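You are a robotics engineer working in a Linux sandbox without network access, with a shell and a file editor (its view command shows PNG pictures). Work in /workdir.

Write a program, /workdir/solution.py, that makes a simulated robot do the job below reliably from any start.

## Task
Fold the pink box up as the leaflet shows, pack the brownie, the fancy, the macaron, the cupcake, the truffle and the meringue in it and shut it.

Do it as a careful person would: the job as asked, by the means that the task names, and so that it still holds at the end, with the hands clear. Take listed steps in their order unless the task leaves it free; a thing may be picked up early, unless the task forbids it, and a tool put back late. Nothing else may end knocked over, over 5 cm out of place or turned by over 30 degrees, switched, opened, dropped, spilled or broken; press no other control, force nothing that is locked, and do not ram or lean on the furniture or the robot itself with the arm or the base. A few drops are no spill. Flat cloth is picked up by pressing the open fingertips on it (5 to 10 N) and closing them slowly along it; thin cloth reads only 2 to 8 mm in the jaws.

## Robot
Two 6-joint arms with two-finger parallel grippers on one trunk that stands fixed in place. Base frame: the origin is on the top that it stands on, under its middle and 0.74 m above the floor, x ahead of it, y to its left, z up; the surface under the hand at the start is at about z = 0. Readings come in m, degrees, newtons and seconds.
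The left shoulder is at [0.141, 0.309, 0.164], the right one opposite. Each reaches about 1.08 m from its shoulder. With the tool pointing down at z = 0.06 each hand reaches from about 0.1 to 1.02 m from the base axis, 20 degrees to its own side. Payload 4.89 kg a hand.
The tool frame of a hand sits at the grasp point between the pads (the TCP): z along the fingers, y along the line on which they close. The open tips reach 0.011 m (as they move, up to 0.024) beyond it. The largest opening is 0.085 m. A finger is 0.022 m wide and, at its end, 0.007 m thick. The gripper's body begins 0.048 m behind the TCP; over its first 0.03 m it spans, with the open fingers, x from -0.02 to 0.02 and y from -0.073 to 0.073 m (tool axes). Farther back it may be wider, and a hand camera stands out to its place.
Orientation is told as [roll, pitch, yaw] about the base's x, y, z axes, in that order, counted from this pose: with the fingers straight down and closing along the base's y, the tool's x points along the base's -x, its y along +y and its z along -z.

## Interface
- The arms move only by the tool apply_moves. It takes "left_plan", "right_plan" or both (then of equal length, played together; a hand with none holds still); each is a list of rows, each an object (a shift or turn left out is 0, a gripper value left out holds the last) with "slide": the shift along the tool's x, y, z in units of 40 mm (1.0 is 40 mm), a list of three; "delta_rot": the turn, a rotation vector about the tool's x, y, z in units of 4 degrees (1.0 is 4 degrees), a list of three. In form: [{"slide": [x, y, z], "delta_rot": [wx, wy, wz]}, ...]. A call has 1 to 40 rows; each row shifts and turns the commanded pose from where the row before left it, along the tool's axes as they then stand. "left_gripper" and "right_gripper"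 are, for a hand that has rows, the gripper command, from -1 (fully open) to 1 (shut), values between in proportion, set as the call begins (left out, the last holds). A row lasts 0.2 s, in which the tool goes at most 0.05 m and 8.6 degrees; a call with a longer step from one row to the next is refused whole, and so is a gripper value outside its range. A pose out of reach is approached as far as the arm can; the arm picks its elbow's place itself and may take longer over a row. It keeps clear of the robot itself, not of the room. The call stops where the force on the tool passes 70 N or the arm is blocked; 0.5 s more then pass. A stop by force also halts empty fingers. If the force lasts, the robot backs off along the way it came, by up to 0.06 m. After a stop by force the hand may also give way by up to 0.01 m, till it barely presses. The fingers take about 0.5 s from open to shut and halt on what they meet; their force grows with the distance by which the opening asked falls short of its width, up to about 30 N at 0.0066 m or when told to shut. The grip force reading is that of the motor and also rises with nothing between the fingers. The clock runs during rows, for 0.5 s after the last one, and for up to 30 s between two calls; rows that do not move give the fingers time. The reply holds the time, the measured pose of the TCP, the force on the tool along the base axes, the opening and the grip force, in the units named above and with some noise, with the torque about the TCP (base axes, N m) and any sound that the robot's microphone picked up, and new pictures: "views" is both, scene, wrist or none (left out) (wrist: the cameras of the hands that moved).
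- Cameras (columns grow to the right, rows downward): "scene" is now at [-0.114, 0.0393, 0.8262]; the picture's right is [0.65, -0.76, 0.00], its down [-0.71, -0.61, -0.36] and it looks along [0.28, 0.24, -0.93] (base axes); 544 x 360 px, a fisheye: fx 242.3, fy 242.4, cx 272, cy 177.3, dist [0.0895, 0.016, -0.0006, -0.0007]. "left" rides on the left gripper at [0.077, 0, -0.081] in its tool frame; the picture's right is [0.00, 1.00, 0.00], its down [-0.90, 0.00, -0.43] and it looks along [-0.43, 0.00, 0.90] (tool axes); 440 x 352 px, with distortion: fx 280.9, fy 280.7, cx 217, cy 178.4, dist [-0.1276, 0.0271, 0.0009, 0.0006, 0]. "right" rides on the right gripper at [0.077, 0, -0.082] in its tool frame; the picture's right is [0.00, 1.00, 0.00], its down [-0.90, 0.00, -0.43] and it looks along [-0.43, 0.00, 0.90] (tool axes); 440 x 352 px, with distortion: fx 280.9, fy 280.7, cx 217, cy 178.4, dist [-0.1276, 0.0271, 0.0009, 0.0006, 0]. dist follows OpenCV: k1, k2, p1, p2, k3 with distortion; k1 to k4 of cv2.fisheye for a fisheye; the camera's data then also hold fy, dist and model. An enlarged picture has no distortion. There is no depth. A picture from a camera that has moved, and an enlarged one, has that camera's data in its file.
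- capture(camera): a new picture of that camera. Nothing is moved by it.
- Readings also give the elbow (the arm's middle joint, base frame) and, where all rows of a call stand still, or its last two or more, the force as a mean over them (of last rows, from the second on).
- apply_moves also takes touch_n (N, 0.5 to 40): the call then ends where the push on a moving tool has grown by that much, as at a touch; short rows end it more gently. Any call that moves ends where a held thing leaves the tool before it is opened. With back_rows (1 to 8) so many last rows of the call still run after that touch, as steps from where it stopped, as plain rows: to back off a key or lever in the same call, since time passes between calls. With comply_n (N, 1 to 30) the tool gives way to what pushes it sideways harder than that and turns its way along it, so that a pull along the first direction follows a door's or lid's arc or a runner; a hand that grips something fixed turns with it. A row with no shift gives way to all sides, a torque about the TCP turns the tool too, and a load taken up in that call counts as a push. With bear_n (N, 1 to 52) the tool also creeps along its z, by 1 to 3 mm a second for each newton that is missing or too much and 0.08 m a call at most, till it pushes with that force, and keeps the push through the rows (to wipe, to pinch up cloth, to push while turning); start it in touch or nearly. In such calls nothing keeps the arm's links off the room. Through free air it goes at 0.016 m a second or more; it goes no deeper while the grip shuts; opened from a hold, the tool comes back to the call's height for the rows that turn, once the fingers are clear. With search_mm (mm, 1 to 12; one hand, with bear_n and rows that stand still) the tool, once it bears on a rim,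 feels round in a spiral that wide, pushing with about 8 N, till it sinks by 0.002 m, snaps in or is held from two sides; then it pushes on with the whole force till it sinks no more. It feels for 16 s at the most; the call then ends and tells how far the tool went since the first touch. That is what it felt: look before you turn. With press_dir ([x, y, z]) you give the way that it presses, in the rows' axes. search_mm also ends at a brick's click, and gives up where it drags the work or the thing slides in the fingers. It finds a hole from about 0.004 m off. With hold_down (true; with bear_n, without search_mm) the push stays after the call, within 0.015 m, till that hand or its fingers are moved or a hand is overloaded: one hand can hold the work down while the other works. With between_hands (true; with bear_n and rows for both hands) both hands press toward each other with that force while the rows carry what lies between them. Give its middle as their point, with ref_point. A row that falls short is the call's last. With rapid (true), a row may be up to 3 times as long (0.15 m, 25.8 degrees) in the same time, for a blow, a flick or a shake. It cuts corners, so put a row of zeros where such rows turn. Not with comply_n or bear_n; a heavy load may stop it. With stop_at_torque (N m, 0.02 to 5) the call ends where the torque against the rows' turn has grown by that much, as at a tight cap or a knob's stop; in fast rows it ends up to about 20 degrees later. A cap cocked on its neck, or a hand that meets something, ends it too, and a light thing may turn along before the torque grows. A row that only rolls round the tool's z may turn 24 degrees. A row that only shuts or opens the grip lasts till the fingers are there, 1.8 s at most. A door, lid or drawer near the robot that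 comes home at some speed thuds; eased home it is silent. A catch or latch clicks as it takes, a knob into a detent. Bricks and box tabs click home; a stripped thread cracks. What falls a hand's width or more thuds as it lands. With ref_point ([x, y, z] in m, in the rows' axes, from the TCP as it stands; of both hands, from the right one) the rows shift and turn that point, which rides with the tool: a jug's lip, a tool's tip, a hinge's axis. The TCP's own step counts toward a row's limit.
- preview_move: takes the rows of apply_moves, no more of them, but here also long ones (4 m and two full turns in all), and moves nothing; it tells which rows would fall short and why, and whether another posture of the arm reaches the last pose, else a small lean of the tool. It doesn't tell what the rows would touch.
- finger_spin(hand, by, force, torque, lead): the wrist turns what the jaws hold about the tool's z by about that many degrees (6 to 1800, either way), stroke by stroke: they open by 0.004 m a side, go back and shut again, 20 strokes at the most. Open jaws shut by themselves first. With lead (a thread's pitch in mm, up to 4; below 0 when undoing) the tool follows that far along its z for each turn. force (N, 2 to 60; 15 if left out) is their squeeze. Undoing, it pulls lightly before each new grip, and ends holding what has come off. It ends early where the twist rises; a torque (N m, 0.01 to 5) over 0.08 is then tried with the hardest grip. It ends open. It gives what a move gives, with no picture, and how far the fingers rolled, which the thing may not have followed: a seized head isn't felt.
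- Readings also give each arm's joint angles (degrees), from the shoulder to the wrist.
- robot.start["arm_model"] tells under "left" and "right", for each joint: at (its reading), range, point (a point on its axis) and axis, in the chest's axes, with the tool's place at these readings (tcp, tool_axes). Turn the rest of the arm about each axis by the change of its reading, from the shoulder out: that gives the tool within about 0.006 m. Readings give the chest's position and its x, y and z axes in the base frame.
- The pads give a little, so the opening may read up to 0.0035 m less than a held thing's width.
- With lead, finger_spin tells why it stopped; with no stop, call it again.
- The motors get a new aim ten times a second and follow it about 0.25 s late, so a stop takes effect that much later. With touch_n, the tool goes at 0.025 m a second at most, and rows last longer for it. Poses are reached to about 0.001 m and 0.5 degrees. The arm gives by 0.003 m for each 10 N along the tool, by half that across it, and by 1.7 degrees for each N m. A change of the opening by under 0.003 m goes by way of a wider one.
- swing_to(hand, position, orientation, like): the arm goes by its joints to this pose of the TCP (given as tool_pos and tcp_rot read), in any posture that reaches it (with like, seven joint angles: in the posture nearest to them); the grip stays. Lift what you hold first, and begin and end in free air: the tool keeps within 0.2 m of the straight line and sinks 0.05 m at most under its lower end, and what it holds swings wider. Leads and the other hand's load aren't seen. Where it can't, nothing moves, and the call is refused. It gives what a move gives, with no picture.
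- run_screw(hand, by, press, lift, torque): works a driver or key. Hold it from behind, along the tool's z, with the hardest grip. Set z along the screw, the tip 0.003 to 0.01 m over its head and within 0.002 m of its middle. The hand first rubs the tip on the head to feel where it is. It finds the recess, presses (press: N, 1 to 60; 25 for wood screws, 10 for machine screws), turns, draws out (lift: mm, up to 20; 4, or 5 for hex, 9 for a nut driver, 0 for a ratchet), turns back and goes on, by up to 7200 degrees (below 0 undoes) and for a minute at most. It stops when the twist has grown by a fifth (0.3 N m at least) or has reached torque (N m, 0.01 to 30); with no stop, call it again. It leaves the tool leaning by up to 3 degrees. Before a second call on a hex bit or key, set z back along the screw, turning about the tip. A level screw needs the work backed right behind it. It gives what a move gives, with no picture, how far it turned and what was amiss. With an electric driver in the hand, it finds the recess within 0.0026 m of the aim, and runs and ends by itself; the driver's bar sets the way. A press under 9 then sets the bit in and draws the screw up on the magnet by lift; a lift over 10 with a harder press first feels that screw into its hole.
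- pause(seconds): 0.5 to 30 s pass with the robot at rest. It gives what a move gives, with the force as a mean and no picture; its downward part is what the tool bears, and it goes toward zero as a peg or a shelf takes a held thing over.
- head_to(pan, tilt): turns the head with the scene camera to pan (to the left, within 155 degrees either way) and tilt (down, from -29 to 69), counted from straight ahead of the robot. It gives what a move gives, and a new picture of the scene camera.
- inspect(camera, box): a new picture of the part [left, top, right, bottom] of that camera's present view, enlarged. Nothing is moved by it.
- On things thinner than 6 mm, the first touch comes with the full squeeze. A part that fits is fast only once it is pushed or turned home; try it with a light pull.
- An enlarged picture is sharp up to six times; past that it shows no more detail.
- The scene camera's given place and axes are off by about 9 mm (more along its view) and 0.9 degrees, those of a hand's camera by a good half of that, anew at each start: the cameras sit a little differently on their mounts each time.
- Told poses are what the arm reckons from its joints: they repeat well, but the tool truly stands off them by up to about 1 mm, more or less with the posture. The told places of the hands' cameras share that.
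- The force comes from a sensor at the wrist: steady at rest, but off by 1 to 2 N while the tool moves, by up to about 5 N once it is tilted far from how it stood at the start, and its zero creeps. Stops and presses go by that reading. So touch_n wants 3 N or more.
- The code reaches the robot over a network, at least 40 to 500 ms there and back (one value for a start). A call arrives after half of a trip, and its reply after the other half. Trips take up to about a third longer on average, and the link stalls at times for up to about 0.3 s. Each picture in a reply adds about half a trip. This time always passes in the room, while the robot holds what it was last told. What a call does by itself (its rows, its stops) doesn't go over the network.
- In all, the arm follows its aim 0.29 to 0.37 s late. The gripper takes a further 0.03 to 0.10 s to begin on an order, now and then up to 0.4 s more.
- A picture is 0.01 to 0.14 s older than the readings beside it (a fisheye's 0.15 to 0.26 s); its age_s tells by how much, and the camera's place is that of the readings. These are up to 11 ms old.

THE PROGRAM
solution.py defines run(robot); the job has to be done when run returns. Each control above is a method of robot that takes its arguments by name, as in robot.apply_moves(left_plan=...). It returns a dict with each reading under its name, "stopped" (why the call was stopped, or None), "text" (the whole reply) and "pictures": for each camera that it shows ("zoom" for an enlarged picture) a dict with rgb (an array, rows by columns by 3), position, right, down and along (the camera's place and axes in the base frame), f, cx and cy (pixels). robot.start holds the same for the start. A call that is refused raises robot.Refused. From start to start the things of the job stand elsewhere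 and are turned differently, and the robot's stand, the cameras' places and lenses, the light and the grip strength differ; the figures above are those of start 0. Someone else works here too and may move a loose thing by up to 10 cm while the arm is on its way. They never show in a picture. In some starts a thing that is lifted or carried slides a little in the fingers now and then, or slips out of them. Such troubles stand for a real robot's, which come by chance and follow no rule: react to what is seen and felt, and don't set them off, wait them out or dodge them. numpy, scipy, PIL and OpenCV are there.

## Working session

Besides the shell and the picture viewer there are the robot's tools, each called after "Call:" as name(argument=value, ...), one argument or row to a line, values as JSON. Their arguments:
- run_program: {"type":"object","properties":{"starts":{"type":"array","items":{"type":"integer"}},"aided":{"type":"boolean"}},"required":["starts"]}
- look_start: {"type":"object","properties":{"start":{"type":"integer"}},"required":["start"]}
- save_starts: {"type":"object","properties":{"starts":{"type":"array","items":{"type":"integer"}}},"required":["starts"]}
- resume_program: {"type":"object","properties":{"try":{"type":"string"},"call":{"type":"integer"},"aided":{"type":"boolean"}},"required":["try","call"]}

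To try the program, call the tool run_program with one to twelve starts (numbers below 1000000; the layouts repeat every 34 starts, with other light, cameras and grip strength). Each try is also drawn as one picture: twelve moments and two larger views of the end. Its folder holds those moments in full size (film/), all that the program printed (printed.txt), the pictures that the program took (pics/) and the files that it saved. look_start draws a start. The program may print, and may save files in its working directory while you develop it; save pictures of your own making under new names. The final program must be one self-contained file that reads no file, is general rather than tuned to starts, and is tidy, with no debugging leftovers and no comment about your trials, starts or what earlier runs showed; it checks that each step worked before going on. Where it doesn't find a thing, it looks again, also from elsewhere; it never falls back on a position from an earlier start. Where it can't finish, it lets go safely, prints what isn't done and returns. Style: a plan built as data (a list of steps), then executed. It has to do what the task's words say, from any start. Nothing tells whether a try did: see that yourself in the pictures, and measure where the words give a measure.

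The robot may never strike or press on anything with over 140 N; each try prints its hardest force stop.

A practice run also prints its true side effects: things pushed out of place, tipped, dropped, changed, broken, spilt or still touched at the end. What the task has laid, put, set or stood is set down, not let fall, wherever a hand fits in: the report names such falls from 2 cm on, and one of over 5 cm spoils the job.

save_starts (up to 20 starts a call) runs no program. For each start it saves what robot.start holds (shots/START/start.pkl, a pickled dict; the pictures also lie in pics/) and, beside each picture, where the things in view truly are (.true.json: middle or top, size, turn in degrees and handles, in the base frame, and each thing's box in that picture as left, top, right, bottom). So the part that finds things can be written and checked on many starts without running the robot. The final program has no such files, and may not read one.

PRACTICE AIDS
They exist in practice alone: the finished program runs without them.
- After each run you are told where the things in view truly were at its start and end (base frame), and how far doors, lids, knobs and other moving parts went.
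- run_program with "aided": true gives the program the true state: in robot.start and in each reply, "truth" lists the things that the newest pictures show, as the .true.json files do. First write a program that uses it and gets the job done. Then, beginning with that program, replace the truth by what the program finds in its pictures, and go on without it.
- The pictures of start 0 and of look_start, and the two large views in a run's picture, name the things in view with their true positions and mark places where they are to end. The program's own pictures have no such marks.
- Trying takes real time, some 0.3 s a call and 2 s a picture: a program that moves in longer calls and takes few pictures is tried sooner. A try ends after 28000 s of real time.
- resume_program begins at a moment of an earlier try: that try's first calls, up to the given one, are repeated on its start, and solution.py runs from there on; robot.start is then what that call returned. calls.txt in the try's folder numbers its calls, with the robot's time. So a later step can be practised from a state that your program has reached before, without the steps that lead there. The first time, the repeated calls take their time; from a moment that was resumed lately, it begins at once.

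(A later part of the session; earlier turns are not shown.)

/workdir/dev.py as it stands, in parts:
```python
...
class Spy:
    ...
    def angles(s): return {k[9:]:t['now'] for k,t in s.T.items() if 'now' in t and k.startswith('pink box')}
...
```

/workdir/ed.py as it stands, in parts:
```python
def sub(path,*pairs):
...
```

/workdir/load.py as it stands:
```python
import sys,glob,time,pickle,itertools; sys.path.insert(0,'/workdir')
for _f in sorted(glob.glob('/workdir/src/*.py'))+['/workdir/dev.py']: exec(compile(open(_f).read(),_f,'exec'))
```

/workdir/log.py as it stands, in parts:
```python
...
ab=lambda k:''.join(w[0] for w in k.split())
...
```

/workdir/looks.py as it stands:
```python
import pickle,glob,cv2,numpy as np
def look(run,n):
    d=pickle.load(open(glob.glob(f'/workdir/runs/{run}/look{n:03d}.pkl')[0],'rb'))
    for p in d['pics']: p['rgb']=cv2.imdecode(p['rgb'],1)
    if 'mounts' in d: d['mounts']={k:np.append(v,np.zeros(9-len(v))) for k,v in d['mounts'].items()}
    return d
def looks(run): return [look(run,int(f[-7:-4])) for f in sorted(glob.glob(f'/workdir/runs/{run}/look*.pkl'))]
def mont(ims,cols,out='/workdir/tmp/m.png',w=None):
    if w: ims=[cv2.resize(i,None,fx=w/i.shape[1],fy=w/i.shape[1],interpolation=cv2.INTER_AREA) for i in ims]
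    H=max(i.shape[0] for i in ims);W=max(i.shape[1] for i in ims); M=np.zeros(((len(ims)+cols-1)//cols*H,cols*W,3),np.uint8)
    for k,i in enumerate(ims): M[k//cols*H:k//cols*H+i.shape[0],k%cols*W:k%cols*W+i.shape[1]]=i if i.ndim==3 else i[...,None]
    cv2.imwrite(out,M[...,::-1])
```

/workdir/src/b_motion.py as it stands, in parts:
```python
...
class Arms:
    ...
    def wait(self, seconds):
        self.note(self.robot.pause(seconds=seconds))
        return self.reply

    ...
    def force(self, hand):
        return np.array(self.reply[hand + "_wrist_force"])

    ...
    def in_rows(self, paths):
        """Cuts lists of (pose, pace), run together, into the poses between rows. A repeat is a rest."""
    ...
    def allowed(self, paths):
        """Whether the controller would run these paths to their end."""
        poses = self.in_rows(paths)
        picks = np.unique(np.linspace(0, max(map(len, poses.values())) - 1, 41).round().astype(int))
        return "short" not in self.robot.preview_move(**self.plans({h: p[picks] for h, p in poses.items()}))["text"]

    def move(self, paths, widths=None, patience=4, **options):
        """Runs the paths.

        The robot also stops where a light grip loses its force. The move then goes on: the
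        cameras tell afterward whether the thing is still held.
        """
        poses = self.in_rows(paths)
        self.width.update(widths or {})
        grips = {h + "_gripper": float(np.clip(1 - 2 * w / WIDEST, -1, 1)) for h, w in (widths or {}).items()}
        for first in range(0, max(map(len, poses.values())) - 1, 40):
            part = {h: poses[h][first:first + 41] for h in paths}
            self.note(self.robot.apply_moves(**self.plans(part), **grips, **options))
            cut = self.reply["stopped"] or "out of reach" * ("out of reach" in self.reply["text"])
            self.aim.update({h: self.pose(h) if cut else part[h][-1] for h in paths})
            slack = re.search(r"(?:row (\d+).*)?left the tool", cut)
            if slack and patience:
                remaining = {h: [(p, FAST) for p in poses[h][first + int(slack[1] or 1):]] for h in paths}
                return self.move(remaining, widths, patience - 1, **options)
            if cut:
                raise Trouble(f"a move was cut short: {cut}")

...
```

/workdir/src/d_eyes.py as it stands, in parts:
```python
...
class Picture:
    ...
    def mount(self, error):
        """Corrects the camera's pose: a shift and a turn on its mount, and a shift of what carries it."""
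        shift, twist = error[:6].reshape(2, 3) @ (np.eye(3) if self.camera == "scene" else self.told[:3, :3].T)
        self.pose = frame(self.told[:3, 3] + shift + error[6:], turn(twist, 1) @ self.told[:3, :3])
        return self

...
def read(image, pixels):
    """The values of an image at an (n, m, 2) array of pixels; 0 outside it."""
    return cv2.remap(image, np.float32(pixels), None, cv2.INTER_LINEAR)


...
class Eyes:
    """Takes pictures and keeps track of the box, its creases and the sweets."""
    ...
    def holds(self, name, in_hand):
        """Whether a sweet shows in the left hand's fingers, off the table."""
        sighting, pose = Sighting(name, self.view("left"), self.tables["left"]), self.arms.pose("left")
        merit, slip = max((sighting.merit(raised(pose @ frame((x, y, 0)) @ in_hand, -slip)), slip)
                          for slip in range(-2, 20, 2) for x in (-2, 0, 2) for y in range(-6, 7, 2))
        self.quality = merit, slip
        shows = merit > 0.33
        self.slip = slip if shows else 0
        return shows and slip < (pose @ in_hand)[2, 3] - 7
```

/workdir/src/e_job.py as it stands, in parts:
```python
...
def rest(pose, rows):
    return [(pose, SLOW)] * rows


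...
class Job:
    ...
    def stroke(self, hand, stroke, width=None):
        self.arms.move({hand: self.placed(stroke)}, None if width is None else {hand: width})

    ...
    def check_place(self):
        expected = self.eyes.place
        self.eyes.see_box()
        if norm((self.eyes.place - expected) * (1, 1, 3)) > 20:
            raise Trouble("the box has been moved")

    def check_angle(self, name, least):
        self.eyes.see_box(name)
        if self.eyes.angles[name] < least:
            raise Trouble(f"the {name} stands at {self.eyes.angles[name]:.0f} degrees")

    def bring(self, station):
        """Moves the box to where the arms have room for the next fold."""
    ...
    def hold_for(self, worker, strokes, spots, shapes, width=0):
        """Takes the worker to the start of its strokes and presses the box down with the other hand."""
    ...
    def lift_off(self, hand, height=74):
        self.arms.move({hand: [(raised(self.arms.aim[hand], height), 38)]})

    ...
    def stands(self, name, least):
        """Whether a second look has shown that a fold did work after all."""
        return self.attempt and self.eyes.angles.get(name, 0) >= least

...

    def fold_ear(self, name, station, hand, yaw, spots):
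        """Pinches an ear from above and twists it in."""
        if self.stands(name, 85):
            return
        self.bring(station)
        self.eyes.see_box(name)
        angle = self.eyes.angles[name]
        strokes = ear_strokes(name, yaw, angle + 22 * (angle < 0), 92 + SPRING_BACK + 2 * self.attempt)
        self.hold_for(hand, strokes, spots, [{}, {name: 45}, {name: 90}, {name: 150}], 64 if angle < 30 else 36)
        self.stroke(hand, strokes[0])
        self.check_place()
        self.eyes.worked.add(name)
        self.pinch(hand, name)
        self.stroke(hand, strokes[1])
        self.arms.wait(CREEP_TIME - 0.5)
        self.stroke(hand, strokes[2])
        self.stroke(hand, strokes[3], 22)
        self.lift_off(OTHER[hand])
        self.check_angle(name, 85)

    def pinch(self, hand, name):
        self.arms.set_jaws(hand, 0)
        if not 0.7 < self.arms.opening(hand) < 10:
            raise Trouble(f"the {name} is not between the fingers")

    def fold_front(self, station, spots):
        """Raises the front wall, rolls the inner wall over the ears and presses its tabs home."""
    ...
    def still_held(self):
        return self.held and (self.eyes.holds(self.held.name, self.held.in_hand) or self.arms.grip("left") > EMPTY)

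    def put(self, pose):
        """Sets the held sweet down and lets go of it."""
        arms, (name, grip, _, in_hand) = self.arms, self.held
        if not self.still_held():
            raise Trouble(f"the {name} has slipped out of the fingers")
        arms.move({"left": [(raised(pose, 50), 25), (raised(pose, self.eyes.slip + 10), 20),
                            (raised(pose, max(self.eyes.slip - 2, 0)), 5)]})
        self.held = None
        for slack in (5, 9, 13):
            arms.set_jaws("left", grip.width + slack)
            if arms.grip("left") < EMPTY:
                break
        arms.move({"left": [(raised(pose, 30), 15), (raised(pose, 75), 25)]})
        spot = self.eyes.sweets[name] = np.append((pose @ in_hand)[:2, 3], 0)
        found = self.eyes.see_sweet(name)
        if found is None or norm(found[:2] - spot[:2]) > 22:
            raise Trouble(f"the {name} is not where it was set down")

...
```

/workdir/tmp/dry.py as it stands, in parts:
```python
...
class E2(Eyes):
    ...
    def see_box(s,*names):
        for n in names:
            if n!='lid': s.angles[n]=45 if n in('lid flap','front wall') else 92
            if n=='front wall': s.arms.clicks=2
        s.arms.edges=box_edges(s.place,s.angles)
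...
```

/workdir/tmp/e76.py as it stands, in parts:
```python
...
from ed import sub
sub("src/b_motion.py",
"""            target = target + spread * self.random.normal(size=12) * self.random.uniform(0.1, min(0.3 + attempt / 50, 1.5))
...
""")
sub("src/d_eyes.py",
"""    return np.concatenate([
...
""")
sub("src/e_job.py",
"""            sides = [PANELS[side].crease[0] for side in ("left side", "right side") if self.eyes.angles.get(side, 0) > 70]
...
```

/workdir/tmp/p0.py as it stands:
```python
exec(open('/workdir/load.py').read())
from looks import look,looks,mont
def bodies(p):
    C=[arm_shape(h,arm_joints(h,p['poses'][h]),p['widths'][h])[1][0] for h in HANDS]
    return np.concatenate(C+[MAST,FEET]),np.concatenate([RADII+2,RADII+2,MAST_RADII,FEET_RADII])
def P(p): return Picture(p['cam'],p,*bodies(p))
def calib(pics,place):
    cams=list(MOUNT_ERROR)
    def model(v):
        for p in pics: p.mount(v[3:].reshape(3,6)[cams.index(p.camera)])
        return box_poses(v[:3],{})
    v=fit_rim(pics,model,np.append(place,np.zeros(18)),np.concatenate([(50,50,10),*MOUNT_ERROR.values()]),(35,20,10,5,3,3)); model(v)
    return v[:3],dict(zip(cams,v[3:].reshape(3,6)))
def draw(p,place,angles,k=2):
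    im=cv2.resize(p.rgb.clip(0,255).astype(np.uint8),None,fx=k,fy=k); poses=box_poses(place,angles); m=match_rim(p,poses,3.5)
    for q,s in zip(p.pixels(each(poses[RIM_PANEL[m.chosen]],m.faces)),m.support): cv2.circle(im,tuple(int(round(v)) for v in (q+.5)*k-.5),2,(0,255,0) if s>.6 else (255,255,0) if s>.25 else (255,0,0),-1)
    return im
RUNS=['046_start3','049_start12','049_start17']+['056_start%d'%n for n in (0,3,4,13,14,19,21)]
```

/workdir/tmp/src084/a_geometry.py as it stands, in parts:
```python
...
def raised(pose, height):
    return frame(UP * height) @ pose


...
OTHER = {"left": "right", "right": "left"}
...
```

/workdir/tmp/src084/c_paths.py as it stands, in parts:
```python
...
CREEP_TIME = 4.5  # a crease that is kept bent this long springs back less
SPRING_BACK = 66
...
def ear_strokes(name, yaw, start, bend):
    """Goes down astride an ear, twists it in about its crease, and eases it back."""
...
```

Call:
run_program(
  starts=[28,62,96,24,58,59],
  aided=true,
)

```text
start 28: the program ran to its end; ended at 971 s after 774 calls; force stops 0; side effects: none; picture: runs/087_start28/film.png
truly, at the start (base frame, m): pink box middle [0.107, 0.198, 0.001], turned -175.0 degrees; pink box inside top [0.107, 0.197, 0.002], turned -175.0 degrees; cupcake middle [0.494, 0.446, 0.018], turned -173.0 degrees; meringue middle [0.363, 0.641, 0.016], turned -108.0 degrees; leaflet middle [0.393, 0.143, 0.133], turned -90.0 degrees; pink box left lid wing middle [0.243, -0.001, 0.001], turned to 0.0 degrees (shut 90.0, open 0.0); pink box left back ear middle [0.242, 0.105, 0.001], turned to 0.0 degrees (shut 90.0, open 0.0); plug middle [0.25, 0.64, 0.014], turned -168.0 degrees; pink box left side middle [0.233, 0.21, 0.001], turned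 to 0.0 degrees (shut 90.0, open 0.0); pink box lid middle [0.126, -0.009, 0.001], turned to 0.0 degrees (shut 90.0, open 0.0); pink box lid flap middle [0.135, -0.106, 0.001], turned to 0.0 degrees (shut 90.0, open 0.0); pink box back wall middle [0.116, 0.093, 0.001], turned to -0.0 degrees (shut 90.0, open 0.0)
truly, at the end (base frame, m): leaflet middle [0.393, 0.143, 0.133], turned -90.0 degrees; pink box back wall middle [0.027, -0.195, 0.027], turned to 87.7 degrees (shut 90.0, open 0.0); pink box right back ear middle [0.03, -0.122, 0.027], turned to 89.5 degrees (shut 90.0, open 0.0); pink box lid middle [0.102, -0.195, 0.053], turned to 92.2 degrees (shut 90.0, open 0.0); pink box left lid wing middle [0.105, -0.292, 0.033], turned to 91.9 degrees (shut 90.0, open 0.0)
truly, parts that move: pink box left lid wing turns from 90 (shut) to 0 (open) degrees: 0 at the start, 0 to 159.6 on the way, 91.9 at the end; pink box left back ear turns from 90 (shut) to 0 (open) degrees: 0 at the start, -78.5 to 158 on the way, 89.5 at the end; pink box left side turns from 90 (shut) to 0 (open) degrees: 0 at the start, 0 to 163.1 on the way, 90.1 at the end; pink box lid turns from 90 (shut) to 0 (open) degrees: 0 at the start, -0.3 to 92.2 on the way, 92.2 at the end; pink box lid flap turns from 90 (shut) to 0 (open) degrees: 0 at the start, 0 to 105.3 on the way, 87.6 at the end; pink box back wall turns from 90 (shut) to 0 (open) degrees: -0 at the start, -0.5 to 90.5 on the way, 87.7 at the end; pink box left front ear turns from 90 (shut) to 0 (open) degrees: -0 at the start, -76.8 to 158.2 on the way, 89.6 at the end; pink box front wall turns from 90 (shut) to 0 (open) degrees: -0 at the start, -3.5 to 90.5 on the way, 89.5 at the end
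 #1 around [ -4.3 -10.    0.3] nan nan nan 23 nan nan
 #2 around [-1.8  1.4  0.3] nan nan nan 3 nan nan
  !! ['stopped in row 9 (left hand): the held thing left the tool; the comman']
121 L9 o80.1 g0.0 F[0,0,0] B[ 82. -192. -1.] t0
 #110 holds meringue True q0.49 slip2 z77 o38.8 g1.0
The box is folded, packed and shut.
S 31.0 |br 1.6 1.7 |fa 2.3 2.3 |ma 4.5 4.1 |cu 2.5 2.5 |tr 1.1 1.0 |me .0 .1 .0 1.7 1.0 .0

start 62: the program ran to its end; ended at 986 s after 783 calls; force stops 0; side effects: none; picture: runs/087_start62/film.png
truly, at the start (base frame, m): pink box middle [0.107, 0.198, 0.001], turned -175.0 degrees; pink box inside top [0.107, 0.197, 0.002], turned -175.0 degrees; fancy middle [0.34, 0.52, 0.012], turned -62.0 degrees; macaron middle [0.252, 0.537, 0.012], turned 153.0 degrees; cupcake middle [0.494, 0.446, 0.018], turned -173.0 degrees; meringue middle [0.363, 0.641, 0.016], turned -108.0 degrees; leaflet middle [0.393, 0.143, 0.133], turned -90.0 degrees; pink box left back ear middle [0.242, 0.105, 0.001], turned to 0.0 degrees (shut 90.0, open 0.0); pink box left lid wing middle [0.243, -0.001, 0.001], turned to 0.0 degrees (shut 90.0, open 0.0); pink box left side middle [0.233, 0.21, 0.001], turned to 0.0 degrees (shut 90.0, open 0.0); plug middle [0.25, 0.64, 0.014], turned -168.0 degrees
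truly, at the end (base frame, m): leaflet middle [0.393, 0.143, 0.133], turned -90.0 degrees; pink box back wall middle [0.03, -0.194, 0.027], turned to 87.7 degrees (shut 90.0, open 0.0); pink box right back ear middle [0.033, -0.121, 0.027], turned to 89.5 degrees (shut 90.0, open 0.0); pink box lid middle [0.105, -0.194, 0.053], turned to 92.1 degrees (shut 90.0, open 0.0); pink box left lid wing middle [0.108, -0.291, 0.033], turned to 91.8 degrees (shut 90.0, open 0.0)
truly, parts that move: pink box left back ear turns from 90 (shut) to 0 (open) degrees: 0 at the start, -78.2 to 157.8 on the way, 89.5 at the end; pink box left lid wing turns from 90 (shut) to 0 (open) degrees: 0 at the start, 0 to 159.3 on the way, 91.8 at the end; pink box left side turns from 90 (shut) to 0 (open) degrees: 0 at the start, 0 to 163 on the way, 90.1 at the end; pink box left front ear turns from 90 (shut) to 0 (open) degrees: -0 at the start, -76.5 to 158.6 on the way, 89.6 at the end; pink box front wall turns from 90 (shut) to 0 (open) degrees: -0 at the start, -2.4 to 90.5 on the way, 89.5 at the end; pink box wall top turns from 90 (shut) to 0 (open) degrees: -0 at the start, -0.4 to 101.9 on the way, 88.6 at the end; pink box inner wall turns from 90 (shut) to 0 (open) degrees: -0 at the start, -0 to 104.3 on the way, 90.6 at the end; pink box back wall turns from 90 (shut) to 0 (open) degrees: -0 at the start, -0.3 to 90.5 on the way, 87.7 at the end
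 #1 around [  5.2 -16.2  -0. ] nan nan nan 20 nan nan
 #2 around [-1.   0.1  0.4] nan nan nan 2 nan nan
 #84 macaron z97 [-0.  -0.8  0. ] q0.59
 #111 holds meringue True q0.52 slip4 z78 o38.9 g1.1
The box is folded, packed and shut.
S 17.6 |br .8 1.2 |fa 1.2 .5 |ma 2.1 2.0 |cu .8 1.0 |tr .8 .7 |me .0 .0 .0 .1 1.2 1.0 .1

start 96: the program ran to its end; ended at 1005 s after 787 calls; force stops 0; side effects: none; picture: runs/087_start96/film.png
truly, at the start (base frame, m): pink box middle [0.107, 0.198, 0.001], turned -175.0 degrees; pink box inside top [0.107, 0.197, 0.002], turned -175.0 degrees; cupcake middle [0.494, 0.446, 0.018], turned -173.0 degrees; meringue middle [0.363, 0.641, 0.016], turned -108.0 degrees; leaflet middle [0.393, 0.143, 0.133], turned -90.0 degrees; pink box left lid wing middle [0.243, -0.001, 0.001], turned to 0.0 degrees (shut 90.0, open 0.0); pink box left back ear middle [0.242, 0.105, 0.001], turned to 0.0 degrees (shut 90.0, open 0.0); plug middle [0.25, 0.64, 0.014], turned -168.0 degrees; pink box left side middle [0.233, 0.21, 0.001], turned to 0.0 degrees (shut 90.0, open 0.0)
truly, at the end (base frame, m): leaflet middle [0.393, 0.143, 0.133], turned -90.0 degrees; pink box left back ear middle [0.029, -0.269, 0.027], turned to 89.5 degrees (shut 90.0, open 0.0); pink box back wall middle [0.026, -0.195, 0.027], turned to 87.7 degrees (shut 90.0, open 0.0); pink box right back ear middle [0.029, -0.122, 0.027], turned to 89.5 degrees (shut 90.0, open 0.0); pink box lid middle [0.101, -0.196, 0.053], turned to 92.1 degrees (shut 90.0, open 0.0); pink box left lid wing middle [0.104, -0.292, 0.033], turned to 92.5 degrees (shut 90.0, open 0.0)
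truly, parts that move: pink box left lid wing turns from 90 (shut) to 0 (open) degrees: 0 at the start, 0 to 160.6 on the way, 92.5 at the end; pink box left back ear turns from 90 (shut) to 0 (open) degrees: 0 at the start, -80.8 to 158.6 on the way, 89.5 at the end; pink box left side turns from 90 (shut) to 0 (open) degrees: 0 at the start, 0 to 163.8 on the way, 90.2 at the end; pink box left front ear turns from 90 (shut) to 0 (open) degrees: -0 at the start, -78.6 to 158.4 on the way, 89.6 at the end; pink box front wall turns from 90 (shut) to 0 (open) degrees: -0 at the start, -1.7 to 90.5 on the way, 89.5 at the end; pink box wall top turns from 90 (shut) to 0 (open) degrees: -0 at the start, -0.7 to 101.9 on the way, 87.1 at the end; pink box inner wall turns from 90 (shut) to 0 (open) degrees: -0 at the start, -0 to 107.2 on the way, 92.1 at the end; pink box back wall turns from 90 (shut) to 0 (open) degrees: -0 at the start, -0.5 to 90.5 on the way, 87.7 at the end
 #1 around [ 6.4  6.9 -0.2] nan nan nan 11 nan nan
 #2 around [-1.2  1.8  0.2] nan nan nan 2 nan nan
 #110 holds meringue True q0.47 slip2 z79 o38.7 g1.3
The box is folded, packed and shut.
S 33.7 .0 |br 2.0 1.9 |fa 2.4 2.5 |ma 1.5 1.6 |cu 1.1 1.0 |tr 1.0 .9 |me .1 .0 .0 1.1 1.1 .0

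start 24: the program ran to its end; ended at 955 s after 773 calls; force stops 0; side effects: none; picture: runs/087_start24/film.png
truly, at the start (base frame, m): pink box middle [0.059, -0.162, 0.001], turned 177.0 degrees; brownie middle [0.266, 0.258, 0.011], turned -40.0 degrees; pink box inside top [0.058, -0.163, 0.002], turned 177.0 degrees; macaron middle [0.034, 0.156, 0.012], turned -107.0 degrees; cupcake middle [0.539, 0.26, 0.018], turned -10.0 degrees; truffle middle [0.329, 0.54, 0.013], turned 11.0 degrees; meringue middle [0.328, 0.165, 0.016], turned -11.0 degrees; plug middle [0.25, 0.44, 0.014], turned -168.0 degrees; leaflet middle [0.41, -0.137, 0.133], turned -86.0 degrees; pink box left front ear middle [0.19, -0.062, 0.001], turned to -0.0 degrees (shut 90.0, open 0.0)
truly, at the end (base frame, m): pink box middle [0.11, -0.196, 0.001], turned 90.0 degrees; plug middle [0.25, 0.44, 0.014], turned -168.0 degrees; pink box back wall middle [0.03, -0.195, 0.027], turned to 87.8 degrees (shut 90.0, open 0.0); pink box right back ear middle [0.033, -0.122, 0.027], turned to 90.2 degrees (shut 90.0, open 0.0); pink box lid middle [0.105, -0.195, 0.052], turned to 92.8 degrees (shut 90.0, open 0.0); pink box left lid wing middle [0.108, -0.292, 0.032], turned to 92.8 degrees (shut 90.0, open 0.0)
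truly, parts that move: pink box left front ear turns from 90 (shut) to 0 (open) degrees: -0 at the start, -76.9 to 157.9 on the way, 90.3 at the end; pink box right back ear turns from 90 (shut) to 0 (open) degrees: 0 at the start, -81.1 to 158.8 on the way, 90.2 at the end; pink box right side turns from 90 (shut) to 0 (open) degrees: 0 at the start, 0 to 163.8 on the way, 90.3 at the end; pink box right lid wing turns from 90 (shut) to 0 (open) degrees: 0 at the start, 0 to 162.7 on the way, 94.2 at the end; pink box back wall turns from 90 (shut) to 0 (open) degrees: -0 at the start, -0.5 to 90.5 on the way, 87.8 at the end; pink box lid turns from 90 (shut) to 0 (open) degrees: 0 at the start, 0 to 92.8 on the way, 92.8 at the end; pink box right front ear turns from 90 (shut) to 0 (open) degrees: -0 at the start, -79 to 157.8 on the way, 89.6 at the end; pink box inner wall turns from 90 (shut) to 0 (open) degrees: -0 at the start, -0 to 97 on the way, 89.9 at the end
 #1 around [-3.2 15.9  0. ] 12 14 13 10 nan 11
 #2 around [-0.2  1.   0.3] 2 2 1 3 nan 1
The box is folded, packed and shut.
S 32.8 |br 1.0 .9 |fa 2.6 2.2 |ma .0 1.7 1.6 |cu 2.9 1.8 |tr .1 1.5 1.3 |me .1 .1 .0 .0 2.1 2.0 .0

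start 58: the program ran to its end; ended at 986 s after 757 calls; force stops 0; side effects: none; picture: runs/087_start58/film.png
truly, at the start (base frame, m): pink box middle [0.058, -0.162, 0.001], turned 177.0 degrees; brownie middle [0.266, 0.258, 0.011], turned -40.0 degrees; pink box inside top [0.058, -0.163, 0.002], turned 177.0 degrees; fancy middle [0.121, 0.258, 0.012], turned 15.0 degrees; macaron middle [0.034, 0.156, 0.012], turned -107.0 degrees; cupcake middle [0.54, 0.26, 0.018], turned -10.0 degrees; truffle middle [0.33, 0.54, 0.013], turned 11.0 degrees; meringue middle [0.328, 0.165, 0.016], turned -11.0 degrees; leaflet middle [0.41, -0.137, 0.133], turned -86.0 degrees; pink box left front ear middle [0.19, -0.062, 0.001], turned to -0.0 degrees (shut 90.0, open 0.0); pink box left side middle [0.185, -0.168, 0.001], turned to 0.0 degrees (shut 90.0, open 0.0)
truly, at the end (base frame, m): plug middle [0.25, 0.44, 0.014], turned -168.0 degrees; pink box back wall middle [0.028, -0.195, 0.027], turned to 87.7 degrees (shut 90.0, open 0.0); pink box right back ear middle [0.032, -0.121, 0.027], turned to 89.5 degrees (shut 90.0, open 0.0); pink box lid middle [0.103, -0.195, 0.052], turned to 92.8 degrees (shut 90.0, open 0.0); pink box left lid wing middle [0.107, -0.291, 0.032], turned to 93.1 degrees (shut 90.0, open 0.0)
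truly, parts that move: pink box left front ear turns from 90 (shut) to 0 (open) degrees: -0 at the start, -76.4 to 158.3 on the way, 90.2 at the end; pink box left side turns from 90 (shut) to 0 (open) degrees: 0 at the start, 0 to 162.9 on the way, 90 at the end; pink box right back ear turns from 90 (shut) to 0 (open) degrees: 0 at the start, -82 to 157.8 on the way, 89.5 at the end; pink box right side turns from 90 (shut) to 0 (open) degrees: 0 at the start, 0 to 164.4 on the way, 90.3 at the end; pink box right lid wing turns from 90 (shut) to 0 (open) degrees: 0 at the start, 0 to 158.6 on the way, 91.9 at the end; pink box back wall turns from 90 (shut) to 0 (open) degrees: -0 at the start, -0.4 to 90.5 on the way, 87.7 at the end; pink box lid turns from 90 (shut) to 0 (open) degrees: 0 at the start, 0 to 92.8 on the way, 92.8 at the end; pink box right front ear turns from 90 (shut) to 0 (open) degrees: -0 at the start, -80.5 to 157.7 on the way, 89.6 at the end
 #1 around [ -2.4 -15.7   1.1] 9 12 13 6 nan 8
 #2 around [ 0.2 -0.2  0.3] 1 2 1 1 nan 1
The box is folded, packed and shut.
S 20.6 |br .9 .8 |fa 1.3 1.3 |ma 1.0 .9 |cu .9 .8 |tr .0 1.3 1.1 |me .0 .0 .0 1.1 1.0 .1

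start 59: the program ran to its end; ended at 924 s after 787 calls; force stops 0; side effects: none; picture: runs/087_start59/film.png
truly, at the start (base frame, m): pink box middle [0.123, -0.195, 0.001], turned -179.0 degrees; brownie middle [0.15, 0.136, 0.011], turned 82.0 degrees; pink box inside top [0.123, -0.196, 0.002], turned -179.0 degrees; fancy middle [0.083, 0.145, 0.012], turned -126.0 degrees; macaron middle [0.48, 0.012, 0.012], turned 140.0 degrees; cupcake middle [0.45, 0.289, 0.018], turned 4.0 degrees; truffle middle [0.547, 0.232, 0.013], turned 65.0 degrees; meringue middle [0.477, 0.381, 0.016], turned 75.0 degrees; leaflet middle [0.41, -0.31, 0.133], turned -92.0 degrees; pink box left front ear middle [0.247, -0.086, 0.001], turned to -0.0 degrees (shut 90.0, open 0.0); plug middle [0.25, 0.34, 0.014], turned -168.0 degrees; pink box left side middle [0.25, -0.192, 0.001], turned to 0.0 degrees (shut 90.0, open 0.0)
truly, at the end (base frame, m): plug middle [0.25, 0.34, 0.014], turned -168.0 degrees; pink box left back ear middle [0.032, -0.269, 0.027], turned to 89.5 degrees (shut 90.0, open 0.0); pink box back wall middle [0.029, -0.195, 0.027], turned to 87.7 degrees (shut 90.0, open 0.0); pink box right back ear middle [0.032, -0.122, 0.027], turned to 89.5 degrees (shut 90.0, open 0.0); pink box lid middle [0.104, -0.195, 0.053], turned to 92.6 degrees (shut 90.0, open 0.0); pink box left lid wing middle [0.108, -0.292, 0.032], turned to 92.0 degrees (shut 90.0, open 0.0)
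truly, parts that move: pink box left front ear turns from 90 (shut) to 0 (open) degrees: -0 at the start, -76.3 to 157.8 on the way, 90.2 at the end; pink box left side turns from 90 (shut) to 0 (open) degrees: 0 at the start, 0 to 162.9 on the way, 90 at the end; pink box right back ear turns from 90 (shut) to 0 (open) degrees: 0 at the start, -79.9 to 158.4 on the way, 89.5 at the end; pink box right side turns from 90 (shut) to 0 (open) degrees: 0 at the start, 0 to 163.5 on the way, 90.1 at the end; pink box right front ear turns from 90 (shut) to 0 (open) degrees: -0 at the start, -78 to 159.8 on the way, 89.6 at the end; pink box right lid wing turns from 90 (shut) to 0 (open) degrees: 0 at the start, 0 to 162.3 on the way, 93.8 at the end; pink box wall top turns from 90 (shut) to 0 (open) degrees: -0 at the start, -0.6 to 102 on the way, 88.2 at the end; pink box front wall turns from 90 (shut) to 0 (open) degrees: -0 at the start, -2.8 to 90.5 on the way, 89.5 at the end
 #1 around [ 3.9 -7.7  0.4] 11 11 10 13 12 13
 #2 around [-0.9  1.   0.5] 2 2 2 2 2 3
 #17 180s [-1.8  0.4  0.2] q0.89 rfe-0/-41
Could not fold the right front ear: the right front ear is not between the fingers.
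 #20 around [-4.2  3.3 -0.1] 2 2 2 2 2 3
 #21 208s [-1.3  0.3 -0. ] q0.97 ls90/90 lfe-41/-40 lbe-42/-42 rs93/93 rfe-42/-41 rbe-43/-43
 #22 208s [-1.3  0.3 -0. ] q0.97 rfe-42/-41
The box is folded, packed and shut.
S 19.5 |br 1.1 .9 |fa 1.1 1.0 |ma 2.1 2.3 |cu .9 .8 |tr .4 1.4 1.0 |me .1 .1 .1 .0 1.1 .6 .0
```

Call:
resume_program(
  try="084_start25",
  call=511,
  aided=true,
)

```text
start 25: the program ran to its end; ended at 671 s after 10 calls; force stops 0; side effects: taste brownie broken; picture: runs/088_start25/film.png
truly, at the start (base frame, m): pink box middle [0.123, -0.195, 0.001], turned -179.0 degrees; brownie middle [0.15, 0.136, 0.011], turned 82.0 degrees; pink box inside top [0.123, -0.196, 0.002], turned -179.0 degrees; fancy middle [0.083, 0.145, 0.012], turned -126.0 degrees; macaron middle [0.48, 0.012, 0.012], turned 140.0 degrees; cupcake middle [0.45, 0.289, 0.018], turned 4.0 degrees; truffle middle [0.547, 0.232, 0.013], turned 65.0 degrees; meringue middle [0.477, 0.381, 0.016], turned 75.0 degrees; plug middle [0.25, 0.34, 0.014], turned -168.0 degrees; leaflet middle [0.41, -0.31, 0.133], turned -92.0 degrees; pink box left front ear middle [0.247, -0.086, 0.001], turned to -0.0 degrees (shut 90.0, open 0.0); pink box left side middle [0.25, -0.192, 0.001], turned to 0.0 degrees (shut 90.0, open 0.0)
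truly, at the end (base frame, m): pink box middle [0.136, -0.191, 0.001], turned 90.0 degrees; brownie middle [0.1, -0.148, 0.01], turned 91.0 degrees; pink box inside top [0.135, -0.191, 0.002], turned 90.0 degrees; fancy middle [0.031, 0.095, 0.012], turned -125.0 degrees; macaron middle [0.48, 0.012, 0.012], turned 140.0 degrees; cupcake middle [0.45, 0.289, 0.018], turned 4.0 degrees; truffle middle [0.547, 0.232, 0.013], turned 65.0 degrees; meringue middle [0.477, 0.381, 0.016], turned 75.0 degrees; pink box right side middle [0.136, -0.09, 0.027], turned to 89.4 degrees (shut 90.0, open 0.0); pink box right back ear middle [0.059, -0.118, 0.027], turned to 90.8 degrees (shut 90.0, open 0.0); pink box right lid wing middle [-0.076, -0.095, 0.021], turned to 92.7 degrees (shut 90.0, open 0.0); pink box back wall middle [0.03, -0.191, 0.001], turned to 0.1 degrees (shut 90.0, open 0.0); pink box lid flap middle [-0.162, -0.192, 0.018], turned to 50.1 degrees (shut 90.0, open 0.0); pink box lid middle [-0.072, -0.192, 0.001], turned to -0.1 degrees (shut 90.0, open 0.0); pink box left lid wing middle [-0.075, -0.288, 0.021], turned to 93.8 degrees (shut 90.0, open 0.0); plug middle [0.25, 0.34, 0.014], turned -168.0 degrees
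truly, parts that move: pink box left front ear turns from 90 (shut) to 0 (open) degrees: -0 at the start, -74 to 158.4 on the way, 89.6 at the end; pink box left side turns from 90 (shut) to 0 (open) degrees: 0 at the start, 0 to 162.1 on the way, 89.4 at the end; pink box right side turns from 90 (shut) to 0 (open) degrees: 0 at the start, 0 to 163.9 on the way, 89.4 at the end; pink box right front ear turns from 90 (shut) to 0 (open) degrees: -0 at the start, -79.3 to 157.5 on the way, 89.6 at the end; pink box wall top turns from 90 (shut) to 0 (open) degrees: -0 at the start, -0.5 to 101.4 on the way, 89.1 at the end; pink box inner wall turns from 90 (shut) to 0 (open) degrees: -0 at the start, -0 to 99.8 on the way, 90.1 at the end; pink box front wall turns from 90 (shut) to 0 (open) degrees: -0 at the start, -2.2 to 90.5 on the way, 89.5 at the end; pink box left back ear turns from 90 (shut) to 0 (open) degrees: 0 at the start, -75 to 158.1 on the way, 90.7 at the end
[32.9 96.3 26.9] {'name': 'brownie', 'centre': [0.1, -0.148, 0.01], 'size': [0.046, 0.034, 0.022], 'yaw': 91.0, 'tilt': 0, 'foot_top_z': [-0.001, 0.022]}
660 L2 o54.0 g0.1 F[0,0,1] B[ 136. -191. -90.] t0 rs=89 rfe=90 llw=94 iw=90 wt=89
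661 L2 o46.8 g0.2 F[1,0,0] B[ 136. -191. -90.] t0
662 L2 o43.6 g0.0 F[1,0,0] B[ 136. -191. -90.] t0
664 B[ 136. -191. -90.] t0
665 B[ 136. -191. -90.] t0
666 B[ 136. -191. -90.] t0
{'name': 'brownie', 'centre': [0.1, -0.148, 0.01], 'size': [0.046, 0.034, 0.022], 'yaw': 91.0, 'tilt': 0, 'foot_top_z': [-0.001, 0.022]}
667 L2 o53.6 g0.0 F[0,0,0] B[ 136. -191. -90.] t0
668 L2 o53.6 g0.1 F[0,0,0] B[ 136. -191. -90.] t0
670 L2 o0.0 g31.6 F[0,0,0] B[ 136. -191. -90.] t0
671 B[ 136. -191. -90.] t0
```

```bash
cd /workdir; cat tmp/q1.py; grep -h -B4 -A3 "ear:" runs/08[37]_*/printed.txt runs/076_*/printed.txt | cut -c1-170 | head -50; grep -c "" runs/083_start117/printed.txt
```

```text
"""replay of see_box on logged runs"""
exec(open('/workdir/tmp/p0.py').read()); import types; ab=lambda k:''.join(w[0] for w in k.split())
for r in sys.argv[1:]:
    E=Eyes(None,types.SimpleNamespace()); out=[]; errs=[]; t=time.time(); Q=[]
    for i,d in enumerate(looks(r)):
        if d['tag']!='box': continue
        E.box_views=lambda:[P(p).mount(d['mounts'][p['cam']]) for p in d['pics']]; E.fixed=d['fixed']; E.worked=d['worked']; E.place,E.angles=d['guess']; names=d['name']
        try: E.see_box(*names)
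        except Trouble: out.append(f'{i+1}!')
        e=E.place-d['place']; errs.append(e); Q.append(E.quality[0])
        bad=[n for n in names if abs(E.angles[n]-d['angles'].get(n,0))>3]
        if bad: out.append(f"{i+1}:"+','.join(f"{ab(n)}{E.angles[n]:.0f}/{d['angles'].get(n,0):.0f}" for n in bad))
    print(r,'mean',np.median(errs,0),'sd',np.std(errs,0),f'q{np.median(Q):.2f} min{min(Q):.2f} {(time.time()-t)/len(errs):.1f}s',' '.join(out),flush=True)
 #1 around [-23.1  15.4   0.8] 41 35 43 38 42 39
 #2 around [0.1 0.2 0.2] 3 1 2 2 3 3
  !! ['stops so far: 1, the hardest at 70 N', 'stopped in row 1 (left hand): the force on the tool passed its limit a']
348 R2 o2.0 g25.3 F[0,0,0] B[ 49. -187. -64.] t0 rbe=-21 lfe=92 rfe=91 rs=90
Could not fold the right back ear: a move was cut short: stopped in row 1 (left hand): the force on the tool passed its limit at 70 N (the readings are from after the sto
 #38 around [ 0.1  1.2 -0.2] 3 1 2 2 3 3
 #39 364s [ 0.7 -0.1  0.2] q0.96 ls89/89 lfe93/92 lbe91/92 rs90/90 rfe93/91 rbe-35/-34
 #40 364s [ 0.8 -0.1  0.2] q0.96 rbe-34/-34
--
 #1 around [ 3.9 -7.7  0.4] 11 11 10 13 12 13
 #2 around [-0.9  1.   0.5] 2 2 2 2 2 3
 #17 180s [-1.8  0.4  0.2] q0.89 rfe-0/-41
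Could not fold the right front ear: the right front ear is not between the fingers.
 #20 around [-4.2  3.3 -0.1] 2 2 2 2 2 3
 #21 208s [-1.3  0.3 -0. ] q0.97 ls90/90 lfe-41/-40 lbe-42/-42 rs93/93 rfe-42/-41 rbe-43/-43
 #22 208s [-1.3  0.3 -0. ] q0.97 rfe-42/-41
12
```

View /workdir/runs/087_start28/film.png

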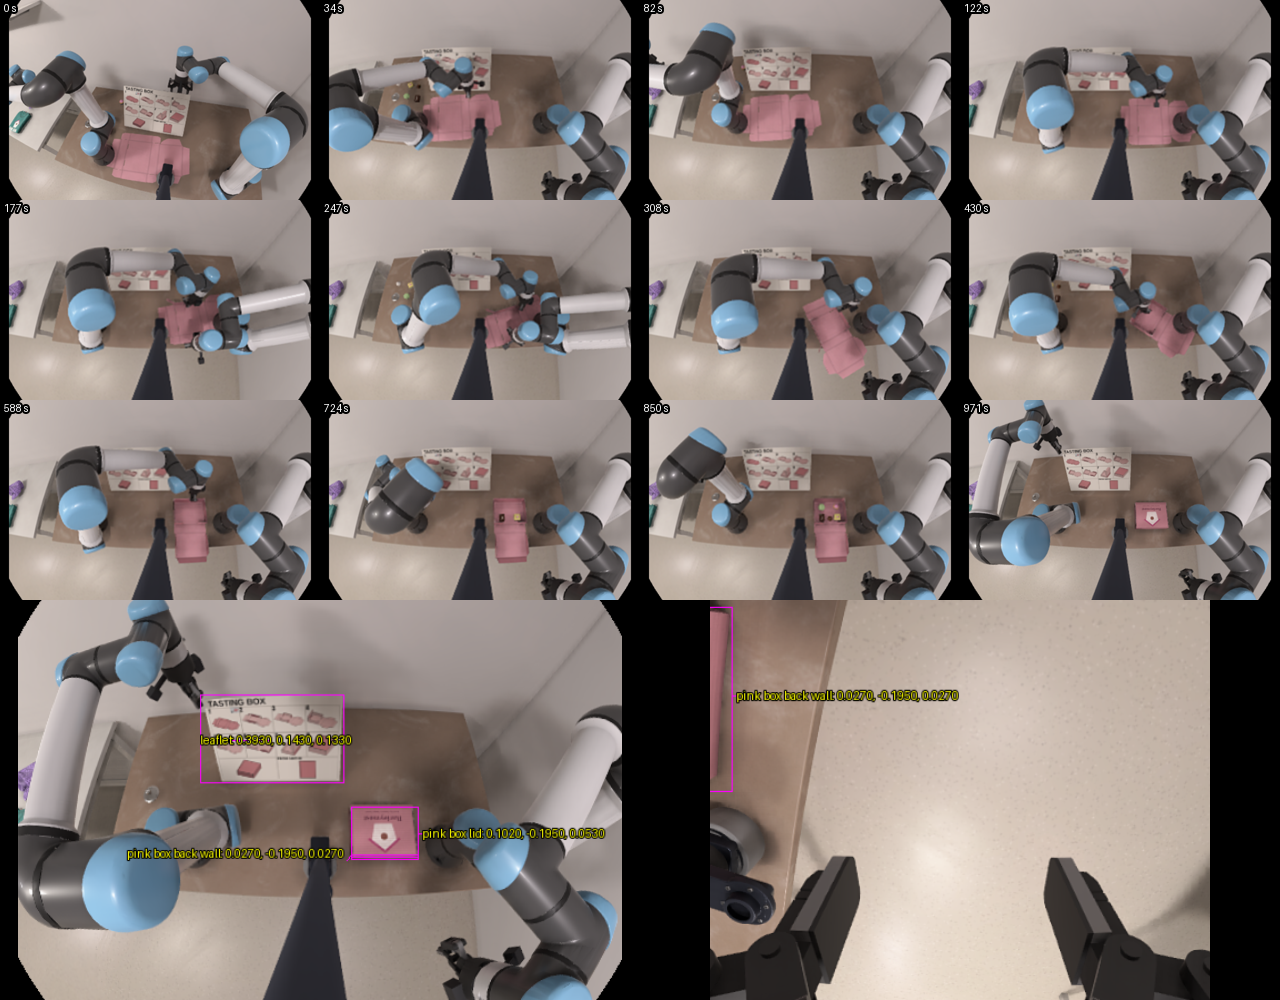

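```bash
cd /workdir && cat > tmp/q12.py <<'E'
exec(open('/workdir/tmp/p0.py').read()); import types; ab=lambda k:''.join(w[0] for w in k.split())
for r in sys.argv[1:]:
    E=Eyes(None,types.SimpleNamespace()); out=[]; pend=None
    for i,d in enumerate(looks(r)):
        if d['tag']!='box': pend=None; continue
        names=d['name']
        if pend and not names:
            E.box_views=lambda:[P(p).mount(d['mounts'][p['cam']]) for p in d['pics']]; E.fixed=d['fixed']; E.worked=d['worked']; E.place,E.angles=d['guess']; g=E.angles[pend]
            try: E.see_box(pend)
            except Trouble: out.append('!')
            t=d['angles'].get(pend,0)
            out.append('ok' if max(abs(g-t),abs(E.angles[pend]-t))<6 else f"{i+1}:{ab(pend)} {g:.0f}>{E.angles[pend]:.0f}/{t:.0f}")
        pend=names[0] if len(names)==1 and names[0].endswith('ear') and d['est'][1][names[0]]<80 else None
    print(r,' '.join(out),flush=True)
E
export OMP_NUM_THREADS=1; python3 tmp/q12.py $(cd runs; ls -d 087_* 083_start11[0-4]) > tmp/o1.txt & python3 tmp/q12.py $(cd runs; ls -d 083_start11[5-9] 083_start12?); wait; cat tmp/o1.txt
```

```text
083_start115 ok ok ok ok
083_start116 ok ok ok ok
083_start117 ok ok ok ok ok
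083_start118 ok ok ok ok
083_start120 ok ok ok ok
083_start121 ok ok ok ok
083_start123 ok ok ok ok
083_start124 ok ok ok ok
083_start125 26:rfe 0>-41/-40 ok ok ok
083_start110 ok ok ok ok
083_start112 ok ok ok ok
083_start114 ok ok ok ok
087_start24 ok ok ok ok
087_start28 ok ok ok ok
087_start58 ok ok ok ok
087_start59 18:rfe -0>-42/-41 ok ok ok ok
087_start62 ok ok ok ok
087_start96 ok ok ok ok
```

```bash
cd /workdir && python3 - <<'E'
from ed import sub
sub("src/b_motion.py",('    def move(self, paths','        poses = self.in_rows(paths)\n        self.width'),'''    def move(self, paths, widths=None, go_on=lambda: True, patience=4, **options):
        """Runs the paths.

        The robot stops where it feels a thing leave the tool, but so it does where a light grip
        only loses its force. go_on() then tells whether to run the rest.
        """
''')
sub("src/b_motion.py","""                return self.move(remaining, widths, patience - 1, **options)""","""                return self.move(remaining, widths, go_on, patience - 1, **options) if go_on() else None""")
sub("src/d_eyes.py","for slip in range(-2, 20, 2)","for slip in range(-2, 46, 2)")
sub("src/e_job.py",'''        arms.move({"left": [(raised(pose, 50), 25), (raised(pose, self.eyes.slip + 10), 20),
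                            (raised(pose, max(self.eyes.slip - 2, 0)), 5)]})
''','''        arms.move({"left": [(raised(pose, 50), 25), (raised(pose, 41), 10)]})
        # Below this height the fingertips would crush a sweet that has just fallen.
        if self.still_held():
            arms.move({"left": [(raised(pose, max(self.eyes.slip - 2, 0)), 4.6)]}, go_on=self.still_held)
''')
sub("src/e_job.py",'''        arms.move({"left": [(raised(pose, 30), 15), (raised(pose, 75), 25)]})''','''        arms.move({"left": [(raised(pose, 41), 15), (raised(pose, 75), 25)]})''')
sub("src/e_job.py",('    def fold_ear(','    def pinch('),'''    def fold_ear(self, name, station, hand, yaw, spots):
        """Pinches an ear from above and twists it in."""
        def aimed_strokes():
            self.eyes.see_box(name)
            angle = self.eyes.angles[name]
            return ear_strokes(name, yaw, angle + 22 * (angle < 0), 92 + SPRING_BACK + 2 * self.attempt)

        if self.stands(name, 85):
            return
        self.bring(station)
        strokes = aimed_strokes()
        width = 64 if self.eyes.angles[name] < 30 else 36
        self.hold_for(hand, strokes, spots, [{}, {name: 45}, {name: 90}, {name: 150}], width)
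        down, over, back, away = aimed_strokes()
        self.stroke(hand, down)
        self.check_place()
        self.eyes.worked.add(name)
        self.pinch(hand, name)
        self.stroke(hand, over)
        self.arms.wait(CREEP_TIME - 0.5)
        self.stroke(hand, back)
        self.stroke(hand, away, 22)
        self.lift_off(OTHER[hand])
        self.check_angle(name, 85)

''')
E
cat > tmp/q13.py <<'E'
exec(open('/workdir/tmp/p0.py').read()); import types
for r in sys.argv[1:]:
    out=[]; last=None
    for i,d in enumerate(looks(r)):
        if d['tag']=='held': last=d
        elif d['tag']!='sweet' or not last or last['name']!=d['name']: continue
        p=d['pics'][-1]; E=Eyes(None,types.SimpleNamespace(pose=lambda h:p['poses'][h])); E.tables=d['tables']; E.view=lambda c:P(p).mount(d['mounts'][c])
        h=E.holds(d['name'],last['in_hand']); q,s=E.quality
        if d['tag']=='held' and (not h or s>4 or q<.5) or d['tag']=='sweet' and q>.25: out.append(f"{i+1}{d['tag'][0]}:{d['name'][:2]} {h} q{q:.2f} s{s}")
        if d['tag']=='sweet': last=None
    print(r,' | '.join(out),flush=True)
E
export OMP_NUM_THREADS=1; python3 tmp/q13.py $(cd runs; ls -d 087_* 083_start11[0-4] 076_start10[2-7]) > tmp/o1.txt & python3 tmp/q13.py $(cd runs; ls -d 083_start11[5-9] 083_start12? 076_start10[89] 076_start11?); wait; cat tmp/o1.txt
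```

```text
076_start108 81s:fa True q0.69 s22 | 88s:ma False q0.31 s44
076_start109 71h:br False q0.92 s14 | 75s:br False q0.30 s44 | 82s:fa True q0.68 s18 | 89s:ma True q0.48 s44 | 96s:cu True q0.64 s36
076_start110 76h:br True q0.82 s8 | 84s:fa True q0.64 s28 | 91s:ma True q0.35 s44
076_start111 76s:br True q0.35 s44 | 83s:fa True q0.60 s28 | 90s:ma True q0.45 s44 | 97s:cu True q0.65 s30
076_start112 
076_start113 77s:br False q0.26 s6 | 84s:fa True q0.75 s42 | 91s:ma False q0.26 s44
083_start115 8s:ma False q0.27 s44 | 78s:br False q0.32 s44 | 85s:fa True q0.67 s12 | 92s:ma True q0.41 s44 | 98h:cu True q0.98 s6 | 99s:cu True q0.57 s32
083_start116 73s:br True q0.56 s42 | 80s:br True q0.34 s44 | 87s:fa True q0.76 s44 | 94s:ma True q0.47 s44 | 98h:cu True q1.01 s6 | 100h:cu True q1.02 s6
083_start117 76h:br True q0.87 s6 | 79s:br False q0.31 s44 | 86s:fa True q0.71 s8 | 114s:me False q0.30 s44
083_start118 72s:br False q0.32 s44 | 79s:fa True q0.71 s14 | 86s:ma False q0.28 s44 | 93s:cu False q0.26 s44
083_start120 72s:br True q0.34 s44 | 79s:fa True q0.66 s18 | 86s:ma True q0.39 s44 | 93s:cu True q0.65 s38 | 106h:me True q0.82 s6
083_start121 83s:fa True q0.62 s30 | 90s:ma True q0.43 s44 | 97s:cu True q0.52 s28
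083_start123 8s:ma False q0.32 s44 | 80s:br True q0.35 s44 | 87s:fa True q0.60 s30 | 94s:ma True q0.46 s44 | 101s:cu True q0.65 s34
083_start124 74s:br True q0.37 s44 | 81s:fa True q0.69 s44 | 88s:ma True q0.36 s44 | 95s:cu True q0.60 s32
083_start125 80s:br False q0.31 s44 | 87s:fa True q0.64 s28 | 94s:ma True q0.36 s44 | 101s:cu True q0.64 s34 | 108s:tr True q0.34 s44 | 115s:me False q0.29 s44
076_start102 74s:br True q0.49 s44 | 81s:fa True q0.67 s12
076_start103 74s:br False q0.31 s42 | 81s:fa True q0.72 s8 | 88s:ma False q0.27 s44 | 109s:me True q0.39 s44
076_start104 74s:br False q0.28 s44 | 81s:fa True q0.67 s14 | 88s:ma True q0.33 s44 | 95s:cu True q0.58 s32
076_start105 73h:br True q0.99 s6 | 75h:br True q0.98 s6 | 83s:fa True q0.66 s14 | 90s:ma False q0.28 s44 | 97s:cu True q0.59 s36 | 103s:tr True q0.65 s44
076_start106 8s:fa True q0.50 s44 | 78s:br False q0.30 s44 | 85s:fa True q0.70 s16 | 92s:ma True q0.49 s44 | 99s:cu True q0.59 s38
076_start107 71h:br True q0.85 s6 | 73h:br True q0.83 s6 | 74s:br False q0.32 s44 | 81s:fa True q0.63 s28 | 88s:ma True q0.47 s44 | 95s:cu True q0.65 s32
083_start110 72s:br True q0.41 s44 | 79s:fa True q0.63 s28 | 86s:ma False q0.26 s44 | 94h:cu True q0.96 s6 | 95s:cu True q0.64 s42
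083_start112 72s:br False q0.26 s44 | 81s:fa True q0.64 s34 | 88s:ma False q0.32 s44 | 95s:cu True q0.63 s40
083_start114 74s:br False q0.28 s44 | 83s:fa True q0.67 s22 | 94h:cu True q0.96 s8 | 96h:cu True q0.99 s6 | 110h:me True q0.88 s6
087_start24 72s:br False q0.27 s44 | 79s:fa True q0.61 s30 | 86s:ma True q0.44 s44 | 93s:cu True q0.62 s38
087_start28 83s:fa True q0.73 s12 | 97s:cu True q0.39 s44 | 110h:me True q0.49 s2
087_start58 72s:br False q0.31 s44 | 79s:fa True q0.63 s36 | 86s:ma True q0.44 s44 | 93s:cu True q0.66 s36
087_start59 84s:fa True q0.69 s10 | 91s:ma False q0.26 s44
087_start62 73h:br True q0.95 s6 | 75h:br True q0.92 s6 | 83s:fa True q0.54 s44 | 91s:ma True q0.44 s44 | 98s:cu True q0.65 s44 | 109h:me True q0.88 s6
087_start96 83s:fa True q0.70 s44 | 90s:ma True q0.47 s44 | 97s:cu True q0.64 s44 | 110h:me True q0.47 s2
```

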